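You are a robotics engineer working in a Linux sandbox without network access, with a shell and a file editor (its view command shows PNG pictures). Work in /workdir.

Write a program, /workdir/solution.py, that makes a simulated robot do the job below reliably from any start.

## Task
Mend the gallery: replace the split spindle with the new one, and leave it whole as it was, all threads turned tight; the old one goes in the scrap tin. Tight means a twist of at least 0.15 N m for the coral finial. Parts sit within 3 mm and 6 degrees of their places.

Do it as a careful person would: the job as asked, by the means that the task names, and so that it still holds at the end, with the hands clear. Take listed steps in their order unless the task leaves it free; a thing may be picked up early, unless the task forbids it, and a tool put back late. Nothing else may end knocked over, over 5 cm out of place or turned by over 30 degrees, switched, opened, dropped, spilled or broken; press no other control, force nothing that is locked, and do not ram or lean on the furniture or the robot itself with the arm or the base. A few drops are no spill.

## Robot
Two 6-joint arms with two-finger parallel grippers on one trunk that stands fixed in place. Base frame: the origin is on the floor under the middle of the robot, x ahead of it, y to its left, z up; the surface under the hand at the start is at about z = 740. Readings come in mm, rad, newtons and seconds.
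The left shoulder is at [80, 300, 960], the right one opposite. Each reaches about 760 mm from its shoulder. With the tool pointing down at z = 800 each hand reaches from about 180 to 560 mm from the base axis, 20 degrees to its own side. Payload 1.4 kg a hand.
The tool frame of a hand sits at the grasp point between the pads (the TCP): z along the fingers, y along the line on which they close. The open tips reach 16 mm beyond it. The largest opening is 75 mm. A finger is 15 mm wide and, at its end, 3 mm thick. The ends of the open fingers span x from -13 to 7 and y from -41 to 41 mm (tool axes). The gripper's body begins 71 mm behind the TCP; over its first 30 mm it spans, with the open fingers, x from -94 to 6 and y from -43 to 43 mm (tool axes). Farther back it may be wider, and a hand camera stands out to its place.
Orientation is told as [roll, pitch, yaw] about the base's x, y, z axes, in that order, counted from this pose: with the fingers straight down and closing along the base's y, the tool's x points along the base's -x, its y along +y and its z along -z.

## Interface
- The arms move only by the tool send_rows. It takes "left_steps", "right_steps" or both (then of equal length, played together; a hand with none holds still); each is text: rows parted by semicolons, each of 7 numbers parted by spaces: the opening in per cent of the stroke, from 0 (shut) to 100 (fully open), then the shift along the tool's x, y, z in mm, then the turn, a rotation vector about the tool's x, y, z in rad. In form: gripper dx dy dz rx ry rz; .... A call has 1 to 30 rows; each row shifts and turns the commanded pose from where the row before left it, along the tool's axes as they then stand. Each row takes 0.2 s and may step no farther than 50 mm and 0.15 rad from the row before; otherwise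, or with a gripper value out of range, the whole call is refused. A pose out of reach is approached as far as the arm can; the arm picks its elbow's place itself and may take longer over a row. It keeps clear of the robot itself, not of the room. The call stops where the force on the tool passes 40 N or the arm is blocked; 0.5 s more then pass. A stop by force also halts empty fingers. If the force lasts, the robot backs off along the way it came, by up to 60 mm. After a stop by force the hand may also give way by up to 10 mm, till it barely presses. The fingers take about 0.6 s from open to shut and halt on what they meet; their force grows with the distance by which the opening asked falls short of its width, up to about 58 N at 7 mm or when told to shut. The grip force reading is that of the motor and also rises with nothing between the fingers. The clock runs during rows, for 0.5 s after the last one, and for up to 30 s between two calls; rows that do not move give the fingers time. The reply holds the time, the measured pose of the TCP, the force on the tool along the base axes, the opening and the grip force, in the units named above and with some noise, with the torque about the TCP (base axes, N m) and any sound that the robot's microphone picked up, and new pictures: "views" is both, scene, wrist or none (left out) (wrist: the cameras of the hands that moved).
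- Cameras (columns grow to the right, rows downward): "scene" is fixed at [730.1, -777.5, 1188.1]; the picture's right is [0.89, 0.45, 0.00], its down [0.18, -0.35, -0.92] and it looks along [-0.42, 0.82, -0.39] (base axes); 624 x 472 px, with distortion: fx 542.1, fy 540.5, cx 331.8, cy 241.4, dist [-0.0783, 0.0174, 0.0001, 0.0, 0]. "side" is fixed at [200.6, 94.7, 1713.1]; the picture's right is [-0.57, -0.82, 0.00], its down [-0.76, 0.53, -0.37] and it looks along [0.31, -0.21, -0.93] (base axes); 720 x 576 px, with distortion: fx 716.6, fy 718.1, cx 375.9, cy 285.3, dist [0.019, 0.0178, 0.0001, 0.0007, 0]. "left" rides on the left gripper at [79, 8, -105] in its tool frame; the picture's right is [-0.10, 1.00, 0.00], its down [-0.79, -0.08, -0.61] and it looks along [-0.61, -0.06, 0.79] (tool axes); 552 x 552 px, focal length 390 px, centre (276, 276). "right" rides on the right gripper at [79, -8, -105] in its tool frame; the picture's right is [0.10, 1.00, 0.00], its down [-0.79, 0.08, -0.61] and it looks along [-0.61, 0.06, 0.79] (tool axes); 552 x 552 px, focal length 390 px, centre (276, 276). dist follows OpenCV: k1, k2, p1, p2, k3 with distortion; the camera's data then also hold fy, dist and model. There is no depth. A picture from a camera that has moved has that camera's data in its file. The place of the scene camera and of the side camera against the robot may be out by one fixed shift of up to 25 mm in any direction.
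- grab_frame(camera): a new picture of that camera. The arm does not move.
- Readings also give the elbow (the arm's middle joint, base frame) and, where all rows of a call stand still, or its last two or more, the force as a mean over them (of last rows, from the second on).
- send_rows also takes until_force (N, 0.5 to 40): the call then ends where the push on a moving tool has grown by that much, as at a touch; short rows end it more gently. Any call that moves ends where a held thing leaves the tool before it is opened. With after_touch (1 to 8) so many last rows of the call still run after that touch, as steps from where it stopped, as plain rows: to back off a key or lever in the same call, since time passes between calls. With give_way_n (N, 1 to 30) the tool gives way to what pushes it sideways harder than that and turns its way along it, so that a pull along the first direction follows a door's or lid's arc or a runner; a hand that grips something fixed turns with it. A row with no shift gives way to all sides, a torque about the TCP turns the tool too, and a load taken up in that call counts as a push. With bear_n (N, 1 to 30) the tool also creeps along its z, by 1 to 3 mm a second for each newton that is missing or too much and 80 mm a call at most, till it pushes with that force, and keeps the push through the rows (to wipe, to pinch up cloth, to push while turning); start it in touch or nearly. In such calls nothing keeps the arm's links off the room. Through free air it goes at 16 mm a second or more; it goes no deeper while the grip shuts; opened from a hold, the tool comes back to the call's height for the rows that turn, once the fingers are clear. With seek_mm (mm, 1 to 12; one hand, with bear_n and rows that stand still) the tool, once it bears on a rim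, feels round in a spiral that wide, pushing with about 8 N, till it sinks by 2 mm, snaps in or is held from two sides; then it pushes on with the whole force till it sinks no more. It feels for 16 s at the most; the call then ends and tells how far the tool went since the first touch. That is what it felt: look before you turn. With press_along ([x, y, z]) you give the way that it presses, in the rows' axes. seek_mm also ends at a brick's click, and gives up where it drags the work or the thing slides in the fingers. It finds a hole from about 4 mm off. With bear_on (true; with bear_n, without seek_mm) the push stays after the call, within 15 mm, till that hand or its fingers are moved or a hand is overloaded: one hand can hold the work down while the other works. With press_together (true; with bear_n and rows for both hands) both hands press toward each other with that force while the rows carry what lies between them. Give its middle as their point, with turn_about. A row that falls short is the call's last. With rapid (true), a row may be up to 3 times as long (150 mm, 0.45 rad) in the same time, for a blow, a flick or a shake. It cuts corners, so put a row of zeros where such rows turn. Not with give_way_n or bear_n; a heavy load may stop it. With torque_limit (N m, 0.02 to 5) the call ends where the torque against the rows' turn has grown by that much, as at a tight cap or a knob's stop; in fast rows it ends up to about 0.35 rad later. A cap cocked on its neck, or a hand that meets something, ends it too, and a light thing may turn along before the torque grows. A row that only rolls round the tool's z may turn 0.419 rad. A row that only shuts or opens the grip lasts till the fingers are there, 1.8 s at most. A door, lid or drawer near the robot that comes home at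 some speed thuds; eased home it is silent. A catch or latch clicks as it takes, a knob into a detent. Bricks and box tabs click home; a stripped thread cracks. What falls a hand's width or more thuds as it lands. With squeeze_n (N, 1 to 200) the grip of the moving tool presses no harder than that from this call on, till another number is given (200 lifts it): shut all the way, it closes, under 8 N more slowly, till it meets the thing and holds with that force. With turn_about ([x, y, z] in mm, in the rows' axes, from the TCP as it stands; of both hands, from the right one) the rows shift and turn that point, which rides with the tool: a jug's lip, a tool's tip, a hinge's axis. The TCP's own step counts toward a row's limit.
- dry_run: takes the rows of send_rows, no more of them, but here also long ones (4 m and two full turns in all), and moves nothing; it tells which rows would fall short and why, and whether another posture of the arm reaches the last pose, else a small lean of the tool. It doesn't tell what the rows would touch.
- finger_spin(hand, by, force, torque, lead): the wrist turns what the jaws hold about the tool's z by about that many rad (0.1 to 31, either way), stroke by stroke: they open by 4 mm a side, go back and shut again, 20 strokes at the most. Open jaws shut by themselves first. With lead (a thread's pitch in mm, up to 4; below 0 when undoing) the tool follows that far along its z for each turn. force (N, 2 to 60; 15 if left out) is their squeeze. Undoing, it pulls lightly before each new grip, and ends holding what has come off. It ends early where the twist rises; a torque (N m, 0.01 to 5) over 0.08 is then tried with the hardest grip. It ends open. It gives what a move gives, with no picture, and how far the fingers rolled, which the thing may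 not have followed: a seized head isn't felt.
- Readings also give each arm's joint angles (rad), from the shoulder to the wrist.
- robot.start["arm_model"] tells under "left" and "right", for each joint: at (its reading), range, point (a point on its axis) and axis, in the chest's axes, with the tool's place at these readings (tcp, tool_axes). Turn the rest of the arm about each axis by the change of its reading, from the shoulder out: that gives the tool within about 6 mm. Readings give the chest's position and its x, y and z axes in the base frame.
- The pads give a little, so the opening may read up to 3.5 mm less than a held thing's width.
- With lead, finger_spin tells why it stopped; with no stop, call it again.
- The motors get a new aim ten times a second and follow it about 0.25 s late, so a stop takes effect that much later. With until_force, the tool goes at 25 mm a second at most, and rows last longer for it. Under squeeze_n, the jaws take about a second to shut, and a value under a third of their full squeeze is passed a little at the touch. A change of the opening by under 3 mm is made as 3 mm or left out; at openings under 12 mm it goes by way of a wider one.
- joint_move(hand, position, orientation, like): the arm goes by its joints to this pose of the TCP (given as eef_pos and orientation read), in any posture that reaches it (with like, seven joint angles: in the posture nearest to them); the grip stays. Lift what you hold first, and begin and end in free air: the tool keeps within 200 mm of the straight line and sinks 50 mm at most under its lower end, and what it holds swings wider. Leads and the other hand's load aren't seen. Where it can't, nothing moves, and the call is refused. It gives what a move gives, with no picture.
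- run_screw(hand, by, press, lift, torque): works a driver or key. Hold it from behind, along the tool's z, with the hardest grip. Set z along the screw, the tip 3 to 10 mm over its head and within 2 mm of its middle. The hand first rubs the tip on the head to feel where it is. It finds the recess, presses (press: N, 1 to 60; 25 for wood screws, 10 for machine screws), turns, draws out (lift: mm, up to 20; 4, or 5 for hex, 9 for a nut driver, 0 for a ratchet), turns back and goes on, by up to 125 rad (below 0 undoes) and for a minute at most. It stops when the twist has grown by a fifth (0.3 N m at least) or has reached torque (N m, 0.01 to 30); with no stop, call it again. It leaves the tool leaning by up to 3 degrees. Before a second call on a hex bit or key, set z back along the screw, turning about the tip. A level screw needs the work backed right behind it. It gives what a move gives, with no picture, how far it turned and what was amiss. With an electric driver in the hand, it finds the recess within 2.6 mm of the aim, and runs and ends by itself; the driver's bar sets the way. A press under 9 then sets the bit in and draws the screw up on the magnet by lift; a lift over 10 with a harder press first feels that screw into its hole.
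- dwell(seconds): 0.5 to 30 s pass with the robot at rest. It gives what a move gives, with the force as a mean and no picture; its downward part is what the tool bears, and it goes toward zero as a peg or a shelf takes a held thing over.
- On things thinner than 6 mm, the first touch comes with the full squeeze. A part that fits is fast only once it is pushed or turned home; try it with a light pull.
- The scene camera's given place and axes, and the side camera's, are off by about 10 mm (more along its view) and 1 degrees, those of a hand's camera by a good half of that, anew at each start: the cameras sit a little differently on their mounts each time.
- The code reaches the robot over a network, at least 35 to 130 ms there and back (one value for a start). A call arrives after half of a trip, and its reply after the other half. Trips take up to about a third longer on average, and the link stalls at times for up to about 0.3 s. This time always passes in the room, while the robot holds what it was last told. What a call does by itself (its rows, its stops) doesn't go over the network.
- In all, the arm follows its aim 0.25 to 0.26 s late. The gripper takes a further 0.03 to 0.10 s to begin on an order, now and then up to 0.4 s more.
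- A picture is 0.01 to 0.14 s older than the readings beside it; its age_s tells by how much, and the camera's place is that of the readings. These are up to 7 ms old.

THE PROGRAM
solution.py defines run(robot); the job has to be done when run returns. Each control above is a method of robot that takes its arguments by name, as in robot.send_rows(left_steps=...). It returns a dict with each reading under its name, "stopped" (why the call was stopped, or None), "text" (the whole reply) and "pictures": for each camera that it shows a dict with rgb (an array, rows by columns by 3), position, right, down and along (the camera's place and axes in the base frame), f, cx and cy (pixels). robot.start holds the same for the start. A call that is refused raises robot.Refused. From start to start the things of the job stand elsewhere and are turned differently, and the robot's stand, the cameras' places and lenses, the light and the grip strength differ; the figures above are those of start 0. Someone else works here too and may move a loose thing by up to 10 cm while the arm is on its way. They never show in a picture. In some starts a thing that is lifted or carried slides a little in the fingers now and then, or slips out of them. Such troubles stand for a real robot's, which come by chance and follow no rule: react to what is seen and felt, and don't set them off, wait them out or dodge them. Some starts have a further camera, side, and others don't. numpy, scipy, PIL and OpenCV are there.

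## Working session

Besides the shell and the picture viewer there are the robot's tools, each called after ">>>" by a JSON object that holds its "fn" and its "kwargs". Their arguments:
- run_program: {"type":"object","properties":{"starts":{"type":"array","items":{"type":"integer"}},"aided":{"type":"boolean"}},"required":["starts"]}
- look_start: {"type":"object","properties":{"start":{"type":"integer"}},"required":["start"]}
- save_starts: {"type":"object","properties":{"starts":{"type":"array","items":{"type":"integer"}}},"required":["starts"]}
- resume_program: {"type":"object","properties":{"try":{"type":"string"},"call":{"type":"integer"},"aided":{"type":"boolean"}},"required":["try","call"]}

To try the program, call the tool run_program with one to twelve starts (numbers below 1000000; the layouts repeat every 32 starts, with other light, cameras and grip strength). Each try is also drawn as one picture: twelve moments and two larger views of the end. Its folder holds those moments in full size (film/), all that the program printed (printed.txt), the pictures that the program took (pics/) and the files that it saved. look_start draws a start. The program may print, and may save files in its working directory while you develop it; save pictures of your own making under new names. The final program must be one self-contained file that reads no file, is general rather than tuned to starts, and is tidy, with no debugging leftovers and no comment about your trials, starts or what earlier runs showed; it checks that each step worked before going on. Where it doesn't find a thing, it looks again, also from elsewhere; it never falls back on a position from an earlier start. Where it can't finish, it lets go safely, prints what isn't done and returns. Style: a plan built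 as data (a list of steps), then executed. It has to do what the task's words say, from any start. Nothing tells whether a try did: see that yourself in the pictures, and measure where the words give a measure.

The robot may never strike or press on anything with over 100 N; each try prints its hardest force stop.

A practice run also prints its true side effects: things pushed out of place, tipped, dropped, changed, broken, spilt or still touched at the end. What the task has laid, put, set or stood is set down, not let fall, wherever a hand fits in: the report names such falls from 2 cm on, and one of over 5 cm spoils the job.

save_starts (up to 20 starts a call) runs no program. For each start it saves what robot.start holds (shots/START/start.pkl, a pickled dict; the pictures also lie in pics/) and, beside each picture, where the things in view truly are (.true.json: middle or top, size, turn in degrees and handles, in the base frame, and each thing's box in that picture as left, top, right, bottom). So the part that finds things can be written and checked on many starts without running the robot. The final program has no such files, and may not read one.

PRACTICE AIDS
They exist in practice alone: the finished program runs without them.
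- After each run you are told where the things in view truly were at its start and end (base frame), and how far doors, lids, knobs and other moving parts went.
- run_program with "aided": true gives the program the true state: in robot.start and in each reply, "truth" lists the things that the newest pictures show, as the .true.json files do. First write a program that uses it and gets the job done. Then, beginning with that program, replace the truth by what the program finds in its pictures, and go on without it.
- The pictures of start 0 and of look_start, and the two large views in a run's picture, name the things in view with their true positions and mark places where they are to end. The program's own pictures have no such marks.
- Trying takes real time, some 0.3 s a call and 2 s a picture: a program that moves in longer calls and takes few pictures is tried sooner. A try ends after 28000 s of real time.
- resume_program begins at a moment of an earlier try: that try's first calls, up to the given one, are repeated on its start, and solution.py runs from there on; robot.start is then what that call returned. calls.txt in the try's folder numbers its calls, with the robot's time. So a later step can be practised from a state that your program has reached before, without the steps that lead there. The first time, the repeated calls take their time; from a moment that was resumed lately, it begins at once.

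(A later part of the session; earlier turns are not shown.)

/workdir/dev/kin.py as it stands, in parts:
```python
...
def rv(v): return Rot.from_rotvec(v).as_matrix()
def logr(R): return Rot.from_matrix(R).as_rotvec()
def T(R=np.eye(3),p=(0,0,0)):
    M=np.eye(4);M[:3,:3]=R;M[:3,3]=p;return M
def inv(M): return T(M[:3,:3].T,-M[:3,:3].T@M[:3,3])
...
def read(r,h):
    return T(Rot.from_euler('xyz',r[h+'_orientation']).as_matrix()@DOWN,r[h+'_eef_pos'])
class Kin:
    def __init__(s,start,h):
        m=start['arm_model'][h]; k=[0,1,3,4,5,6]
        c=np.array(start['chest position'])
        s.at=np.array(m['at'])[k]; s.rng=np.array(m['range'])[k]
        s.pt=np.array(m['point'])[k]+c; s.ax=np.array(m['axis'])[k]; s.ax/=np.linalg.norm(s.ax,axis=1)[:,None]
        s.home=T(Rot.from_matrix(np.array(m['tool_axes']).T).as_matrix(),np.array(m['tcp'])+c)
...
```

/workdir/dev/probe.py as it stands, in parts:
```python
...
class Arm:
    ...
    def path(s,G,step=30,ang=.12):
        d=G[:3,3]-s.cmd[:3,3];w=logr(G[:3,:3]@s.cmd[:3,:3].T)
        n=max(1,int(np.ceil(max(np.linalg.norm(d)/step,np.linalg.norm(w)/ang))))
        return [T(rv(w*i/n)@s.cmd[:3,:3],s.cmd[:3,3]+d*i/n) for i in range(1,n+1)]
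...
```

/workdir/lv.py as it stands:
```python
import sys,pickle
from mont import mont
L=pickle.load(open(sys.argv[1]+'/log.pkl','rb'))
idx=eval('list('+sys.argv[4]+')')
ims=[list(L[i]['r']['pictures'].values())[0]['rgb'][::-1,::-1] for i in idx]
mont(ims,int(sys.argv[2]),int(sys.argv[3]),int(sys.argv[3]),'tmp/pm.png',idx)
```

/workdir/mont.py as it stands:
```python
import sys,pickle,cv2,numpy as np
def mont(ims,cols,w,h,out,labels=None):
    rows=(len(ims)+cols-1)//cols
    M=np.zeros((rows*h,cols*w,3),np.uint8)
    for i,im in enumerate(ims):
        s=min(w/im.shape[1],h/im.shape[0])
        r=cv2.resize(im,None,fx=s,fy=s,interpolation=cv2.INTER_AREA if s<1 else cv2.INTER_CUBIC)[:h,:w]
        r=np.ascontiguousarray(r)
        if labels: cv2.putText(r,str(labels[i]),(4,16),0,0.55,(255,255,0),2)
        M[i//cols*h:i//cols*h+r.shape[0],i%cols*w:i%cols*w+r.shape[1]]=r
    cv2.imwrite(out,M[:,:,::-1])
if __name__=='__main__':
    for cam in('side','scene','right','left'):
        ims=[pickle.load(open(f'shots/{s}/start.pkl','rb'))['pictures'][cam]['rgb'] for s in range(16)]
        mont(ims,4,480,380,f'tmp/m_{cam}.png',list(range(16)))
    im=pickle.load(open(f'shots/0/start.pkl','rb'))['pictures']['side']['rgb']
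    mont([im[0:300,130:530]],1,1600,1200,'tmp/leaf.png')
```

View /workdir/tmp/pm.png

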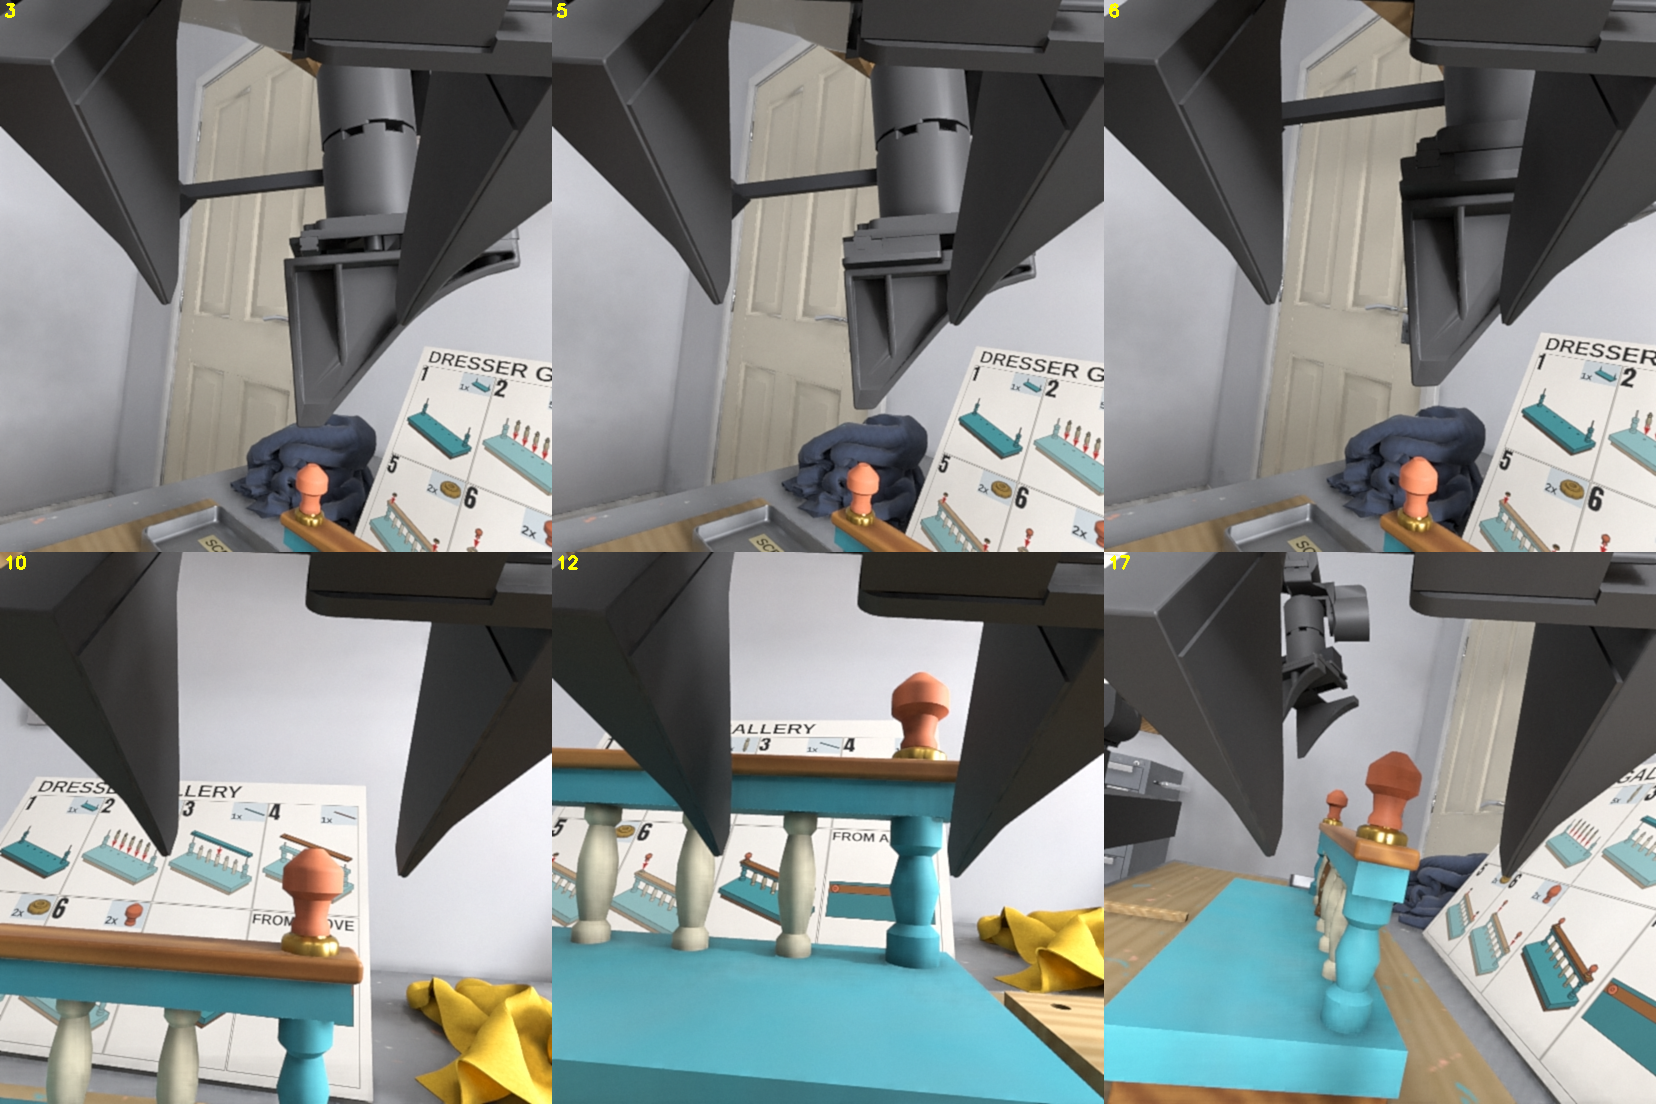

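```bash
cd /workdir
cat > dev/vis.py <<'E'
import numpy as np, cv2
from scipy.spatial import ConvexHull
from kin import *
def unit(v): return v/np.maximum(np.linalg.norm(v,axis=-1,keepdims=True),1e-9)
def at(x=0,y=0,z=0): return T(p=(x,y,z))
def app(M,P): return P@M[:3,:3].T+M[:3,3]
def expm(x): return T(rv(x[3:]),x[:3])
def logm(M): return np.r_[M[:3,3],logr(M[:3,:3])]

class Hull:
    def __init__(s,pts,paint):
        s.paint=paint; pts=np.array(pts,float); h=ConvexHull(pts); s.planes=h.equations
        s.mid=(pts.max(0)+pts.min(0))/2; s.radius=np.linalg.norm(pts-s.mid,axis=1).max()
        s.edges=[(*pts[np.delete(h.simplices[i],k)],h.equations[i,:3],h.equations[j,:3]) for i,nb in enumerate(h.neighbors) for k,j in enumerate(nb) if i<j and h.equations[i,:3]@h.equations[j,:3]<.9999]
    def outline(s,eye,gap):
        out=[np.zeros((0,10))]
        for a,b,n,m in s.edges:
            d=unit(eye-a); f,g=n@d,m@d
            crease=min(f,g)>0
            if max(f,g)<=0 or crease and (n@m>.3 or min(f,g)<.1): continue
            k=max(1,int(np.linalg.norm(b-a)/gap))
            P=a+np.outer((np.arange(k)+.5)/k,b-a)
            o=n+m if crease else n*abs(g)+m*abs(f)
            out.append(np.hstack([P,np.tile(np.r_[unit(b-a),unit(o),crease],(k,1))]))
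        return np.vstack(out)
    def hit(s,eye,D):
        num=-(s.planes[:,:3]@eye+s.planes[:,3]); den=D@s.planes[:,:3].T
        t=num/np.where(abs(den)<1e-9,1e-9,den)
        near=np.where(den<=-1e-9,t,-np.inf).max(1); far=np.where(den>-1e-9,t,np.inf).min(1)
        return np.where((near<far)&(near>0),near,np.inf)
def box(x,y,z,paint): return Hull([(a,b,c) for a in x for b in y for c in z],paint)
class Lathe:
    def __init__(s,prof,paint,foot=(0,0,0)):
        s.paint=paint; s.prof=p=np.array(prof,float); s.foot=np.array(foot,float)
        d=unit(np.diff(p,axis=0)); s.normal=np.c_[d[:,1],-d[:,0]]
        zc=(p[:,1].max()+p[:,1].min())/2
        s.mid=s.foot+[0,0,zc]; s.radius=np.hypot(p[:,0],p[:,1]-zc).max()
    def outline(s,eye,gap):
        e=eye-s.foot; rho=np.hypot(e[0],e[1])+1e-9; az=np.arctan2(e[1],e[0]); out=[np.zeros((0,10))]
        def spin(rz,th):
            rz=np.atleast_2d(rz)
            return np.column_stack(np.broadcast_arrays(rz[:,0]*np.cos(th+az),rz[:,0]*np.sin(th+az),rz[:,1]))
        for a,b,n in zip(s.prof,s.prof[1:],s.normal):
            c=n[0]*a[0]+n[1]*(a[1]-e[2])
            k=int(round(np.linalg.norm(b-a)/gap))
            if abs(c)<abs(n[0])*rho and k:
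                for th in np.arccos(c/(n[0]*rho))*np.array([1,-1]):
                    th=np.full(k,th)
                    out.append(np.c_[spin(a+np.outer((np.arange(k)+.5)/k,b-a),th)+s.foot,spin(unit(b-a),th),spin(n,th),np.zeros(k)])
        for a,n,m in zip(s.prof[1:],s.normal,s.normal[1:]):
            if n[0]*m[1]-n[1]*m[0]<=0: continue
            k=max(8,int(2*np.pi*a[0]/gap)); th=(np.arange(k)+.5)*2*np.pi/k
            P=spin(a,th); N,M=spin(n,th),spin(m,th)
            f,g=((e-P)*N).sum(1),((e-P)*M).sum(1)
            out.append(np.c_[P+s.foot,spin([1,0],th+np.pi/2),unit(N*abs(g)[:,None]+M*abs(f)[:,None]),np.zeros(k)][f*g<0])
        return np.vstack(out)
    def hit(s,eye,D):
        e=eye-s.foot; a,b=s.prof[:-1],s.prof[1:]; nr,nz=s.normal.T
        u=(s.normal*a).sum(1)-nz*e[2]; w=-np.outer(D[:,2],nz)
        dd,de,ee=(D[:,:2]**2).sum(1)[:,None],(D[:,:2]@e[:2])[:,None],e[:2]@e[:2]
        A=nr**2*dd-w*w; B=nr**2*de-u*w; C=nr**2*ee-u*u
        A=np.where(abs(A)<1e-12,1e-12,A); disc=B*B-A*C; root=np.sqrt(np.maximum(disc,0)); best=np.full(len(D),np.inf)
        lo,hi=np.minimum(a,b)-.01,np.maximum(a,b)+.01
        for t in((-B-root)/A,(-B+root)/A):
            r=np.sqrt(np.maximum(dd*t*t+2*de*t+ee,0)); z=e[2]+t*D[:,2:]
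            ok=(disc>-1e-6)&(t>0)&(r>lo[:,0])&(r<hi[:,0])&(z>lo[:,1])&(z<hi[:,1])
            best=np.minimum(best,np.where(ok,t,np.inf).min(1))
        return best
def cast(items,D):
    """items: (solid, cam<-solid)"""
    depth=np.full(len(D),np.inf); who=np.full(len(D),-1)
    for i,(s,M) in enumerate(items):
        c=app(M,s.mid); k=np.flatnonzero(c@c-np.maximum(D@c,0)**2<s.radius**2+1)
        if len(k):
            t=s.hit(inv(M)[:3,3],D[k]@M[:3,:3]); m=t<depth[k]
            depth[k[m]]=t[m]; who[k[m]]=i
    return depth,who
PAINTS={'teal':((-.8,.1),(.4,.2)),'wood':((.17,-.33),(.1,.17)),'oak':((.4,-.65),(.14,.25)),'coral':((.55,-.2),(.2,.13)),
 'brass':((.2,-.8),(.15,.4)),'cream':((0,-.12),(.1,.06)),'brown':((.37,-.5),(.17,.2)),'steel':((0,0),(.1,.1)),'dark':((.2,-.3),(.3,.4))}
def sample(img,xy):
    f=xy.reshape(-1,xy.shape[-2],2).astype(np.float32)
    return cv2.remap(img,f,None,cv2.INTER_LINEAR,borderMode=cv2.BORDER_REPLICATE).reshape(xy.shape[:-1]+img.shape[2:])
class View:
    def __init__(s,pic):
        s.rgb=pic['rgb']; s.f=pic['f']; s.c=np.array([pic['cx'],pic['cy']])-.5
        s.given=T(Rot.from_matrix(np.c_[pic['right'],pic['down'],pic['along']]).as_matrix(),pic['position'])
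        im=cv2.GaussianBlur(s.rgb.astype(np.float32),(0,0),.6)
        s.img=im@np.array([[.3,.59,.11],[.6,-.6,0],[-.3,-.3,.6]],np.float32).T
        L=np.log(cv2.GaussianBlur(im,(0,0),.8)+6); s.hue=L[...,[0,2]]-L[...,1:2]
        gx,gy=cv2.Sobel(s.img,-1,1,0)/8,cv2.Sobel(s.img,-1,0,1)/8
        a,b,c=(gx*gx).sum(2),(gy*gy).sum(2),(gx*gy).sum(2)
        s.maps={('edge',0):np.dstack([a-b,2*c])/(a+b+30)[...,None]}
    def map(s,name,blur=0):
        if (name,blur) not in s.maps:
            if blur: m=cv2.GaussianBlur(s.map(name),(0,0),blur)
            else:
                mu,sd=np.float32(PAINTS[name]); m=1/(1+((((s.hue-mu)/sd)**2).sum(2)/2)**2)
                if name=='dark': m=m*(s.img[...,0]<80)
            s.maps[name,blur]=m
        return s.maps[name,blur]
    def px(s,P): return P[...,:2]/np.maximum(P[...,2:],1e-3)*s.f+s.c
    def ray(s,xy): return unit(np.c_[(xy-s.c)/s.f,np.ones(len(xy))])
    def inside(s,xy,m=5): return ((xy>m)&(xy<np.array(s.rgb.shape[1::-1])-1-m)).all(-1)
    def edges(s,solids,M,others,gap=3):
        eye=inv(M)[:3,3]
        E=[x.outline(eye,gap*max(np.linalg.norm(eye-x.mid),100)/s.f*(2 if x.radius>60 else 1)) for x in solids]
        own=np.repeat(np.arange(len(E)),[len(e) for e in E]); E=np.vstack(E)
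        P=app(M,E[:,:3]); xy=s.px(P); k=(P[:,2]>20)&s.inside(xy)
        E,P,xy,own=E[k],P[k],xy[k],own[k]
        t=unit(s.px(P+E[:,3:6]@M[:3,:3].T*.1)-xy); n=np.c_[t[:,1],-t[:,0]]
        n*=np.where(((s.px(P+E[:,6:9]@M[:3,:3].T*.1)-xy)*n).sum(1)<0,-1,1)[:,None]
        items=[(x,M) for x in solids]+others
        d,w=cast(items,s.ray(np.vstack([xy-1.5*n,xy+3*n])))
        N=len(xy); dist=np.linalg.norm(P,axis=1); crease=E[:,9]>0
        k=(w[:N]==own)&(d[:N]>dist*.96-4)&(d[N:]>dist*.94)&((w[N:]!=own)|crease|(d[N:]>dist+8))
        paints=np.array([x.paint for x,_ in items]+['none'])
        return dict(P=E[k,:3],xy=xy[k],n=n[k],own=own[k],paint=paints[own[k]],back=paints[w[N:][k]],crease=crease[k])
    def jac(s,F,Q):
        """pixel motion of the points Q (given in frame F) per twist in F"""
        P=app(F,Q); z=P[:,2]
        A=np.zeros((len(P),2,3)); A[:,0,0]=A[:,1,1]=s.f/z; A[:,:,2]=-s.f*P[:,:2]/z[:,None]**2
        A=A@F[:3,:3]
        return np.concatenate([A,np.cross(Q[:,None,:],A)],2)
    def search(s,e,M,F,cov,rng,n=1500):
        k=rng.permutation(len(e['xy']))[:300]; e={a:b[k] for a,b in e.items()}
        J=s.jac(F,app(inv(F)@M,e['P'])); L=np.linalg.cholesky(cov); JL=(J@L).reshape(-1,6).astype(np.float32)
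        nn=e['n'].astype(np.float32); two=np.c_[nn[:,0]**2-nn[:,1]**2,2*nn[:,0]*nn[:,1]]
        w,V=np.linalg.eigh(JL.T@JL/len(J)); spread=np.sqrt(np.maximum(w,1e-9))
        Z=np.zeros((1,6)); step=np.ones(6)*1.2
        for blur in(8,4,4,2,2,1,1):
            if blur>1 and blur>spread.max()*.5: continue
            Z=np.vstack([Z,Z[rng.integers(len(Z),size=n)]+(rng.normal(size=(n,6))*step)@V.T])
            xy=e['xy'].astype(np.float32)+(Z.astype(np.float32)@JL.T).reshape(len(Z),-1,2)
            sc=(sample(s.map('edge',blur),xy)*two).sum(2)*np.sqrt(blur)
            for p in set(e['paint']):
                k=e['paint']==p; m=s.map(p,blur/2); o=nn[k]*(1.5+blur/2)
                sc[:,k]+=sample(m,xy[:,k]-o)-sample(m,xy[:,k]+o)*(e['back'][k]!=p)
            sc=sc.mean(1)-.004*(Z**2).sum(1)
            Z=Z[np.argsort(-sc)[:25]]; step=np.minimum(.7,blur*.5/spread); n=600
        return L@Z[0]
    def snap(s,xy,n,reach):
        o=np.arange(-reach-1,reach+1.01,.5); t=np.c_[n[:,1],-n[:,0]]
        prof=sum(sample(s.img,(xy+t*a)[:,None]+n[:,None]*o[:,None]) for a in(-1,0,1))/3
        g=np.linalg.norm(prof[:,2:]-prof[:,:-2],axis=2); o=o[1:-1]
        g=cv2.GaussianBlur(g,(5,1),1.0,borderType=cv2.BORDER_REPLICATE)
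        a,b,c=g[:,:-2],g[:,1:-1],g[:,2:]; o=o[1:-1]
        val=np.where((b>a)&(b>=c),b*np.exp(-(o/reach)**2*1.5),0); i=val.argmax(1); r=np.arange(len(i))
        a,b,c=a[r,i],b[r,i],c[r,i]
        return o[i]+.25*(a-c)/np.minimum(a-2*b+c,-1e-6)*(val[r,i]>0),np.where(val[r,i]>0,b*b/(b*b+25),0)
    def fit(s,solids,M,F,cov,others,search=True):
        rng=np.random.default_rng(0); info=np.linalg.inv(cov); x=np.zeros(6); B=inv(F)@M
        e=s.edges(solids,M,others)
        if len(e['xy'])<8: return None
        if search: x=s.search(e,M,F,cov,rng)
        for it,reach in enumerate((4,3,2.5)):
            M=F@expm(x)@B
            if it<2: e=s.edges(solids,M,others)
            if len(e['xy'])<8: return None
            xy=s.px(app(M,e['P'])); off,w0=s.snap(xy,e['n'],reach); goal=xy+e['n']*off[:,None]
            for k in range(4):
                Q=app(expm(x)@B,e['P']); r=((goal-s.px(app(F,Q)))*e['n']).sum(1)
                J=np.einsum('ni,nij->nj',e['n'],s.jac(F,Q))
                w=w0/(1+(r/(2.0,1.2,.8)[it])**2)**2
                H=(J.T*w)@J
                x=x+np.linalg.solve(H+info,J.T@(w*r)-info@x)
        e.update(goal=goal,r=r,w=w,w0=w0,J=J)
        return dict(M=F@expm(x)@B,x=x,H=H,e=e,good=np.mean((abs(r)<1)&(w0>.3)),n=len(r),chi=x@info@x)
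def draw(view,es,scale=2,crop=None):
    im=cv2.resize(view.rgb,None,fx=scale,fy=scale,interpolation=cv2.INTER_CUBIC)
    for e in es:
        xy=e['goal']-e['n']*e['r'][:,None] if 'goal' in e else e['xy']
        for i,p in enumerate(xy):
            ok='r' not in e or (abs(e['r'][i])<1 and e['w0'][i]>.3)
            cv2.circle(im,tuple((((p+.5)*scale-.5)*16).astype(int)),int(10+scale*2),(0,0,255) if ok else (255,0,0),-1,cv2.LINE_AA,4)
    if crop is not None:
        c,h=crop; x,y=np.clip((np.array(c)-h).astype(int),0,552-2*h)*scale; im=im[y:y+2*h*scale,x:x+2*h*scale]
    return im[::-1,::-1]
E
cat > dev/model.py <<'E'
from vis import *
def mirror(p,h): return p+[(r,h-z) for r,z in p[::-1] if z<h/2]
FINIAL=[(0,0),(9,0),(9,3),(7.5,6),(7.5,12),(9,15),(12.5,18),(12.5,25),(9,30),(3,34),(0,34)]
COLLAR=[(0,0),(12,0),(12,3),(10,6),(8,7),(0,7)]
SPINDLE=mirror([(0,0),(2.5,0),(4,2),(4,8),(7.5,8),(7.5,14),(5,18),(6.5,28),(7.5,40)],80)
POST=mirror([(0,0),(10,0),(10,12),(7,15),(9.5,31)],62)
def disc(r,foot): return Lathe([(0,0),(r,0),(r,.05),(0,.05)],'dark',foot)
def statics():
    return [box((-160,160),(-95,25),(772,790),'teal'),box((-430,430),(-235,105),(740,752),'wood')]+[Lathe(POST,'teal',(u,0,790)) for u in(-140,140)]
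def assembled():
    return statics()+[box((-156,156),(-11,11),(852,866),'teal'),box((-160,160),(-14,14),(866,874),'oak')]+[Lathe(p,c,(u,0,z)) for u in(-140,140) for p,c,z in((COLLAR,'brass',875),(FINIAL,'coral',882))]+[Lathe(SPINDLE,'brown' if u==-45 else 'cream',(u,0,782)) for u in range(-90,91,45)]+[Lathe(SPINDLE,'cream',(265,-20,756))]
def gripper(op):
    return [Hull([(x,s*(op/2+y),z) for x,y,z in[(9,-1,9),(-5,-1,9),(9,4,9),(-5,4,9),(9,-1,-71),(9,32,-71),(-55,-1,-71),(-55,32,-71)]],'hand') for s in(1,-1)]+[box((-94,10),(-70,70),(-100,-66),'hand')]
E
cat > dev/t2.py <<'E'
import sys,pickle,time
sys.path[:0]=['dev','.']
from model import *
from mont import mont
np.set_printoptions(precision=2,suppress=True,linewidth=200)
L=pickle.load(open(sys.argv[1]+'/log.pkl','rb'))
G=T(rv([0,0,-np.pi/2]),[408,-10,0])
S=assembled();ims=[]
for i in eval(sys.argv[2]):
    l=L[i];h=l['h'];v=View(l['r']['pictures'][h]);X=read(l['r'],h)
    F=inv(v.given)@X
    oth=[(s,F) for s in gripper(l['r'][h+'_opening'])]
    t=time.time()
    cov=np.diag([8,8,8,.05,.05,.05])**2
    f=v.fit(S,inv(v.given)@G,F,cov,oth)
    f=v.fit(S,f['M'],F,cov/4,oth)
    x=logm(inv(X)@G@inv(f['M'])@F)
    print(i,h,inv(F)[:3,3],x[:3],np.degrees(x[3:]),f['n'],round(f['good'],2),round(time.time()-t,2))
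    ims.append(draw(v,[f['e']]))
mont(ims,3,600,600,'tmp/pm.png')
E
python3 dev/t2.py runs/004_start3 "[10,12,17,25,28,34]"
```

```text
10 right [  79.45   -7.68 -104.27] [-14.41  14.33  -7.92] [-1.28 -5.76  0.54] 494 0.56 0.69
12 right [  79.45   -7.72 -104.33] [-12.52  14.48  -8.87] [-0.09 -4.9   1.28] 834 0.49 0.62
17 right [  79.69   -7.8  -104.34] [-12.18   4.42   5.37] [ 4.58 -1.28 -6.15] 901 0.57 0.5
25 right [  79.07   -7.68 -104.05] [-19.29   7.41   8.36] [ 5.22 -3.55 -2.94] 478 0.69 0.46
28 left [  79.49    7.66 -104.67] [  3.85   5.69 -13.65] [2.1  1.72 3.42] 782 0.65 0.48
34 left [  79.72    7.36 -104.83] [ 8.69  6.01 -9.52] [1.39 1.89 4.64] 1022 0.56 0.7
```

View /workdir/tmp/pm.png

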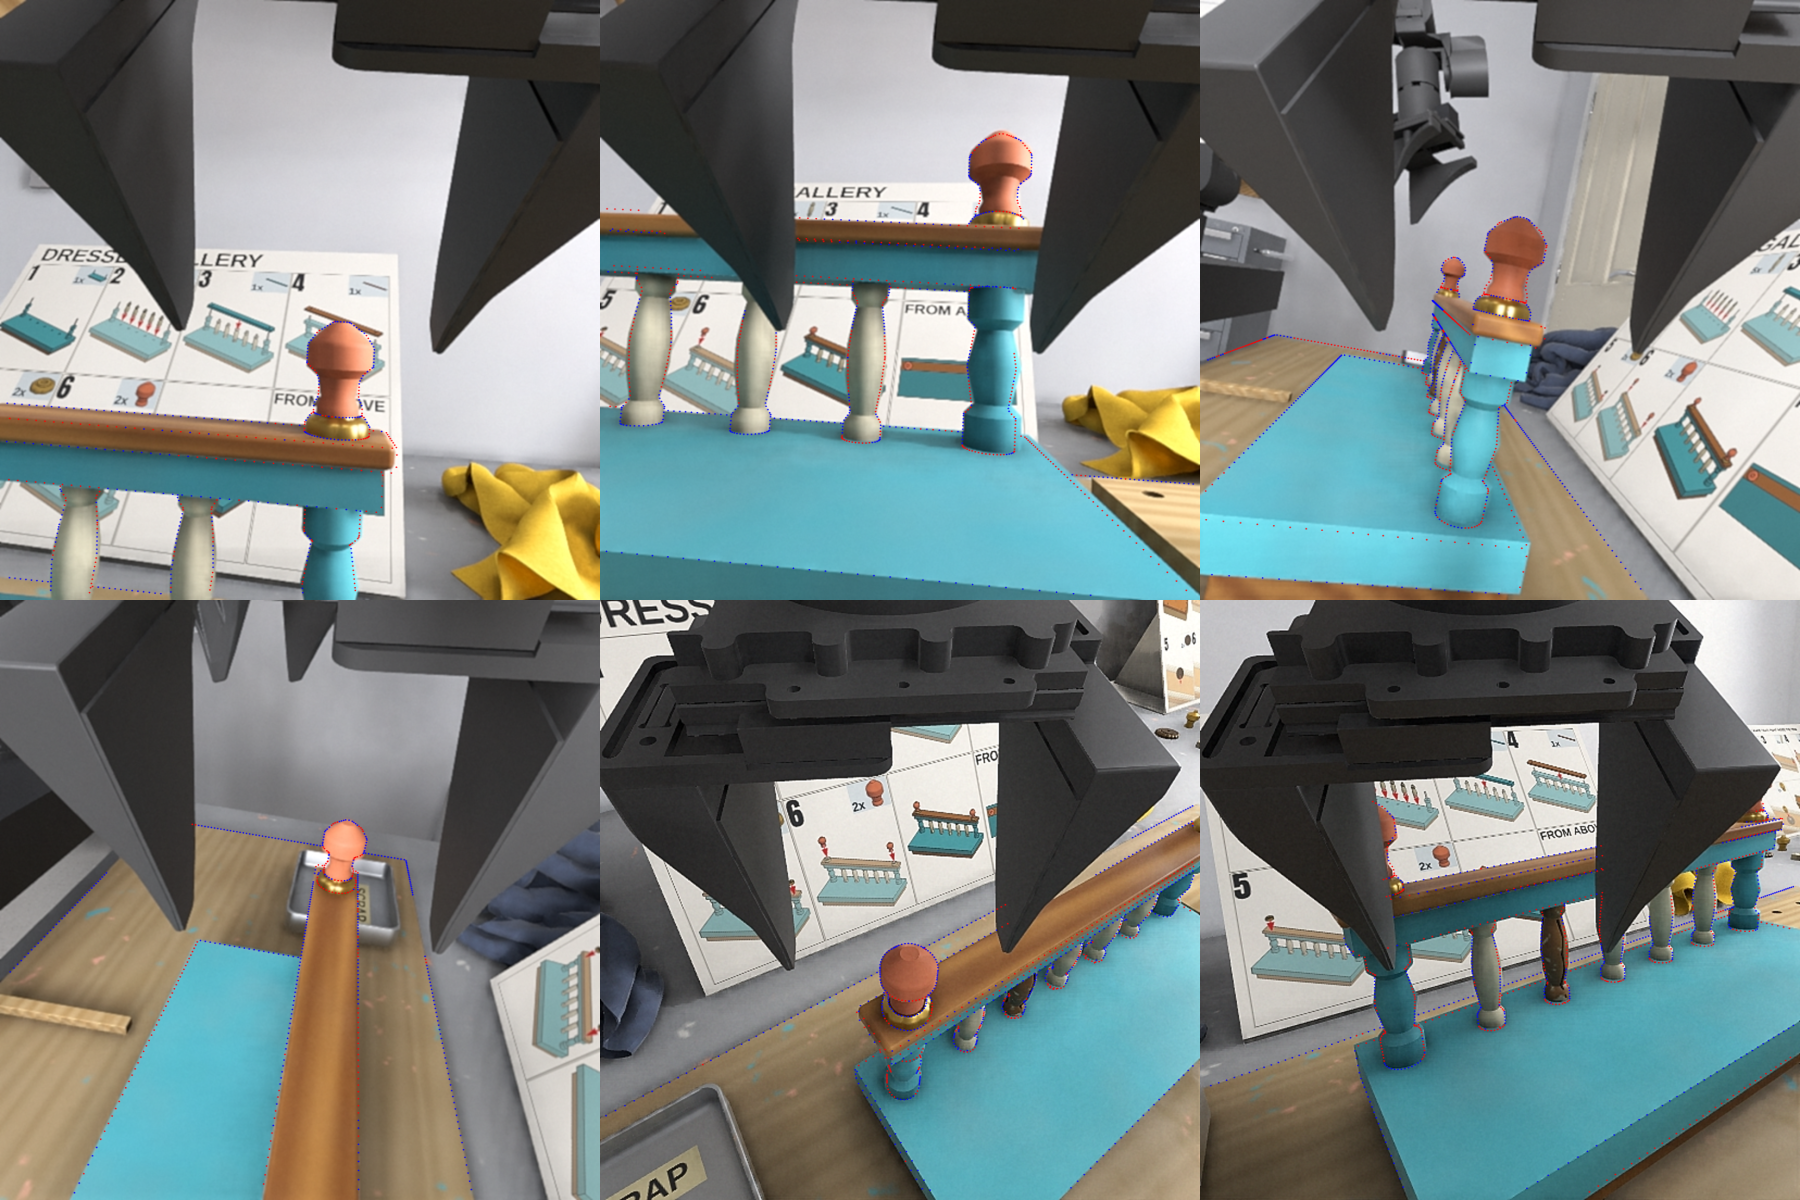

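```bash
cd /workdir; cat > dev/t3.py <<'E'
import sys,pickle,time
sys.path[:0]=['dev','.']
from model import *
from mont import mont
np.set_printoptions(precision=2,suppress=True,linewidth=200)
G=T(rv([0,0,-np.pi/2]),[408,-10,0])
S=assembled();out={}
for run in('runs/004_start3','runs/004_start35'):
  L=pickle.load(open(run+'/log.pkl','rb'));last={}
  for i,l in enumerate(L):
    h=l['h']
    if h not in l['r'].get('pictures',{}): continue
    v=View(l['r']['pictures'][h]);X=read(l['r'],h)
    F=inv(v.given)@X
    oth=[(s,F) for s in gripper(l['r'][h+'_opening'])]
    cov=np.diag([8,8,8,.04,.04,.04])**2
    f=v.fit(S,F@inv(X@expm(last.get(h,np.zeros(6))))@G,F,cov,oth)
    f=f and v.fit(S,f['M'],F,cov/4,oth)
    if not f: continue
    x=logm(inv(X)@G@inv(f['M'])@F)
    if f['good']>.5 and f['n']>300: last[h]=x
    print(i,h[0],x[:3].round(),np.degrees(x[3:]).round(1),f['n'],round(f['good'],2),end=' | ')
    out[run,i]=dict(M=f['M'],F=F,h=h,r=l['r'],good=f['good'],n=f['n'])
pickle.dump(out,open('tmp/poses.pkl','wb'))
E
python3 dev/t3.py
cat > dev/rect.py <<'E'
from vis import *
def rect(v,M,o,a,b,ra,rb,k,grid):
    A,B=np.meshgrid(np.arange(ra[0],ra[1],1/k),np.arange(rb[1],rb[0],-1/k))
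    P=np.array(o)+A[...,None]*a+B[...,None]*b
    im=cv2.remap(v.rgb,v.px(app(M,P)).astype(np.float32),None,cv2.INTER_CUBIC);ov=im.copy()
    xs=np.arange(np.ceil(ra[0]/grid)*grid,ra[1],grid);ys=np.arange(np.ceil(rb[0]/grid)*grid,rb[1],grid)
    for x in xs: cv2.line(ov,(int((x-ra[0])*k),0),(int((x-ra[0])*k),9999),(0,0,255),1)
    for y in ys: cv2.line(ov,(0,int((rb[1]-y)*k)),(9999,int((rb[1]-y)*k)),(0,0,255),1)
    im=cv2.addWeighted(im,.7,ov,.3,0)
    for x in xs: cv2.putText(im,f'{x:.0f}',(int((x-ra[0])*k)+1,12),0,.4,(255,0,0))
    for y in ys: cv2.putText(im,f'{y:.0f}',(0,int((rb[1]-y)*k)-1),0,.4,(255,0,0))
    return im
def side(v,M,foot,ra,rb,k,grid=5):
    e=inv(M)[:3,3]-foot; a=unit(np.array([-e[1],e[0],0]))
    return rect(v,M,foot,a,np.array([0,0,1.]),ra,rb,k,grid)
def top(v,M,z,ra,rb,k,grid=10): return rect(v,M,[0,0,z],np.array([1.,0,0]),np.array([0,1.,0]),ra,rb,k,grid)
def hs(ims):
    H=max(i.shape[0] for i in ims); return np.hstack([np.pad(i,((0,H-i.shape[0]),(0,4),(0,0))) for i in ims])
def vs(ims):
    H=max(i.shape[1] for i in ims); return np.vstack([np.pad(i,((0,4),(0,H-i.shape[1]),(0,0))) for i in ims])
def show(im): cv2.imwrite('tmp/pm.png',im[:,:,::-1])
E
cat > dev/t4.py <<'E'
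import sys,pickle
sys.path[:0]=['dev','.']
from rect import *
D=pickle.load(open('tmp/poses.pkl','rb'))
def g(i,run='runs/004_start3'):
    d=D[run,i];return View(d['r']['pictures'][d['h']]),d['M']
show(hs([side(*g(11),np.array([140,0,882]),(-22,22),(-34,38),12),side(*g(12),np.array([140,0,790]),(-15,15),(-5,67),12),side(*g(13),np.array([45,0,782]),(-12,12),(3,75),12),side(*g(19),np.array([265,-20,756]),(-12,12),(12,84),12),side(*g(17),np.array([160,0,866]),(-18,18),(-20,20),12)]))
E
python3 dev/t4.py
```

```text
0 r [-6.  5. 10.] [ 1.  -6.5 -1.6] 333 0.6 | 1 l [  2.   2. -15.] [2.8 1.3 3.6] 291 0.68 | 2 l [  6.   7. -14.] [2.  1.8 3.6] 936 0.68 | 3 r [-23.  24.   6.] [ 0.1 -5.8 -0.5] 174 0.82 | 4 l [  6.   6. -14.] [2.  1.9 3.6] 786 0.66 | 5 r [-23.  24.   5.] [ 0.2 -5.9 -0.5] 176 0.83 | 6 r [-22.  25.   5.] [ 0.5 -5.9 -0.8] 191 0.77 | 8 l [  4.   2. -13.] [2.7 1.1 3.4] 696 0.77 | 9 r [ -6.  18. -13.] [-0.6 -7.5  1.3] 302 0.54 | 10 r [-12.  13.  -9.] [-2.5 -8.8  0.2] 476 0.58 | 11 r [-14.  13.  -9.] [-1.2 -5.2  0.5] 679 0.41 | 12 r [-13.  14.  -9.] [-0.1 -4.9  1.3] 834 0.5 | 13 r [-13.  16.  -8.] [-1.6 -2.2  1.6] 789 0.46 | 14 r [-14.  19.  -4.] [-0.3 -5.2  0.7] 792 0.51 | 17 r [-12.   4.   5.] [ 4.5 -1.4 -6. ] 902 0.57 | 18 r [-15.   6.  -2.] [ 2.8 -5.9 -3.1] 916 0.59 | 19 r [-14.   7.  -7.] [ 1.2 -5.6 -0.6] 365 0.41 | 20 r [-8.  8.  7.] [ 0.5 -6.9 -0.7] 178 0.49 | 21 r [-12.  -0.  10.] [ 4.3 -0.3 -4.9] 362 0.7 | 22 r [-22.   4.   9.] [ 4.2 -3.4 -3.3] 393 0.7 | 23 r [-22.  11.  10.] [ 4.2 -4.9 -1.9] 275 0.86 | 24 r [-26.   8.   9.] [ 4.2 -4.2 -1.7] 634 0.74 | 25 r [-19.   7.   8.] [ 5.2 -3.5 -2.9] 478 0.69 | 26 r [-5.  9. 10.] [ 0.2 -6.9 -1.8] 490 0.58 | 27 r [-4.  3.  7.] [-4.6 -4.1 -1.9] 253 0.63 | 28 l [  4.   6. -14.] [2.1 1.7 3.4] 782 0.65 | 29 l [  7.   3. -13.]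 [ 2.7 -1.2  3.1] 657 0.67 | 30 l [  2.   5. -14.] [-0.8  2.1  3.9] 460 0.65 | 31 l [ 12.   5. -15.] [2.9 0.3 3.1] 497 0.78 | 32 l [ 10.   9. -11.] [3.9 0.9 3.4] 414 0.66 | 33 l [ 10.   2. -14.] [0.8 1.1 3.8] 162 0.93 | 34 l [  9.   6. -10.] [1.4 1.9 4.6] 1023 0.56 | 35 l [  5.   2. -12.] [2.8 1.6 3.7] 249 0.61 | 36 l [  4.   4. -12.] [3.1 0.8 4.1] 86 0.9 | 0 r [-6.  2.  3.] [ 0.7 -5.3 -1.8] 306 0.62 | 1 l [-9.  2.  4.] [2.2 1.3 3.6] 222 0.68 | 2 l [-5.  5.  4.] [0.9 2.2 3.3] 951 0.65 | 3 r [-23.  23.  -2.] [-0.2 -4.9 -0.8] 185 0.82 | 4 l [-5.  5.  6.] [1.2 1.8 3.6] 836 0.63 | 5 r [-23.  22.  -2.] [-0.2 -4.8 -0.7] 183 0.83 | 6 r [-23.  22.  -4.] [-0.  -4.8 -1.1] 193 0.75 | 8 l [-8.  0.  5.] [1.8 1.2 3.5] 698 0.66 | 9 r [ -6.  17. -17.] [-0.6 -6.8  1.1] 306 0.61 | 10 r [-12.  12. -16.] [-2.4 -7.6  0.4] 468 0.51 | 11 r [-16.  10. -14.] [-2.3 -3.7  0.1] 761 0.49 | 12 r [-11.  12. -16.] [-1.9 -4.7  0.7] 788 0.43 | 13 r [-11.  14. -12.] [-1.9 -3.4  1.4] 820 0.58 | 14 r [-15.  17. -12.] [-0.4 -3.7  0.7] 783 0.47 | 17 r [-13.   2.  -1.] [ 4.1 -0.4 -6.1] 893 0.58 | 18 r [-17.   4.  -8.] [ 2.4 -4.8 -3.3] 925 0.6 | 19 r [-16.   4. -12.] [ 0.3 -5.1 -0.8] 376 0.49 | 20 r [-9.  5. -1.] [ 0.  -5.5 -1.7] 188 0.52 | 21 r [-12.  -2.   3.] [ 4.   0.8 -5.2] 381 0.69 | 22 r [-23.   2.   2.] [ 3.9 -2.2 -3.8] 409 0.71 | 23 r [-25.   8.   4.] [ 3.6 -3.8 -2.1] 274 0.87 | 24 r [-27.   6.   3.] [ 4.  -3.2 -1.9] 622 0.74 | 25 r [-20.   6.   1.] [ 4.7 -2.3 -2.8] 471 0.76 | 26 r [-6.  6.  3.] [-0.3 -5.5 -2.1] 498 0.58 | 27 r [-4.  1.  2.] [-4.8 -3.1 -2.1] 254 0.6 | 28 l [-6.  4.  5.] [1.1 1.8 3.8] 730 0.63 | 29 l [-6.  2.  5.] [ 2.  -1.1  3. ] 678 0.73 | 30 l [-8.  6.  5.] [-1.5  2.   3.8] 469 0.68 | 31 l [-0.  4.  4.] [2.2 0.4 3. ] 520 0.8 | 32 l [-1.  6.  8.] [3.  1.1 3.4] 411 0.77 | 33 l [-2.  1.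  4.] [-0.6  1.2  3.7] 150 0.97 | 34 l [-2.  6.  9.] [0.6 2.  4.6] 961 0.48 | 35 l [-5.  3.  7.] [2.3 1.2 3.8] 195 0.65 | 36 l [-8.  1.  5.] [2.1 1.5 3.8] 64 0.98 | 
```

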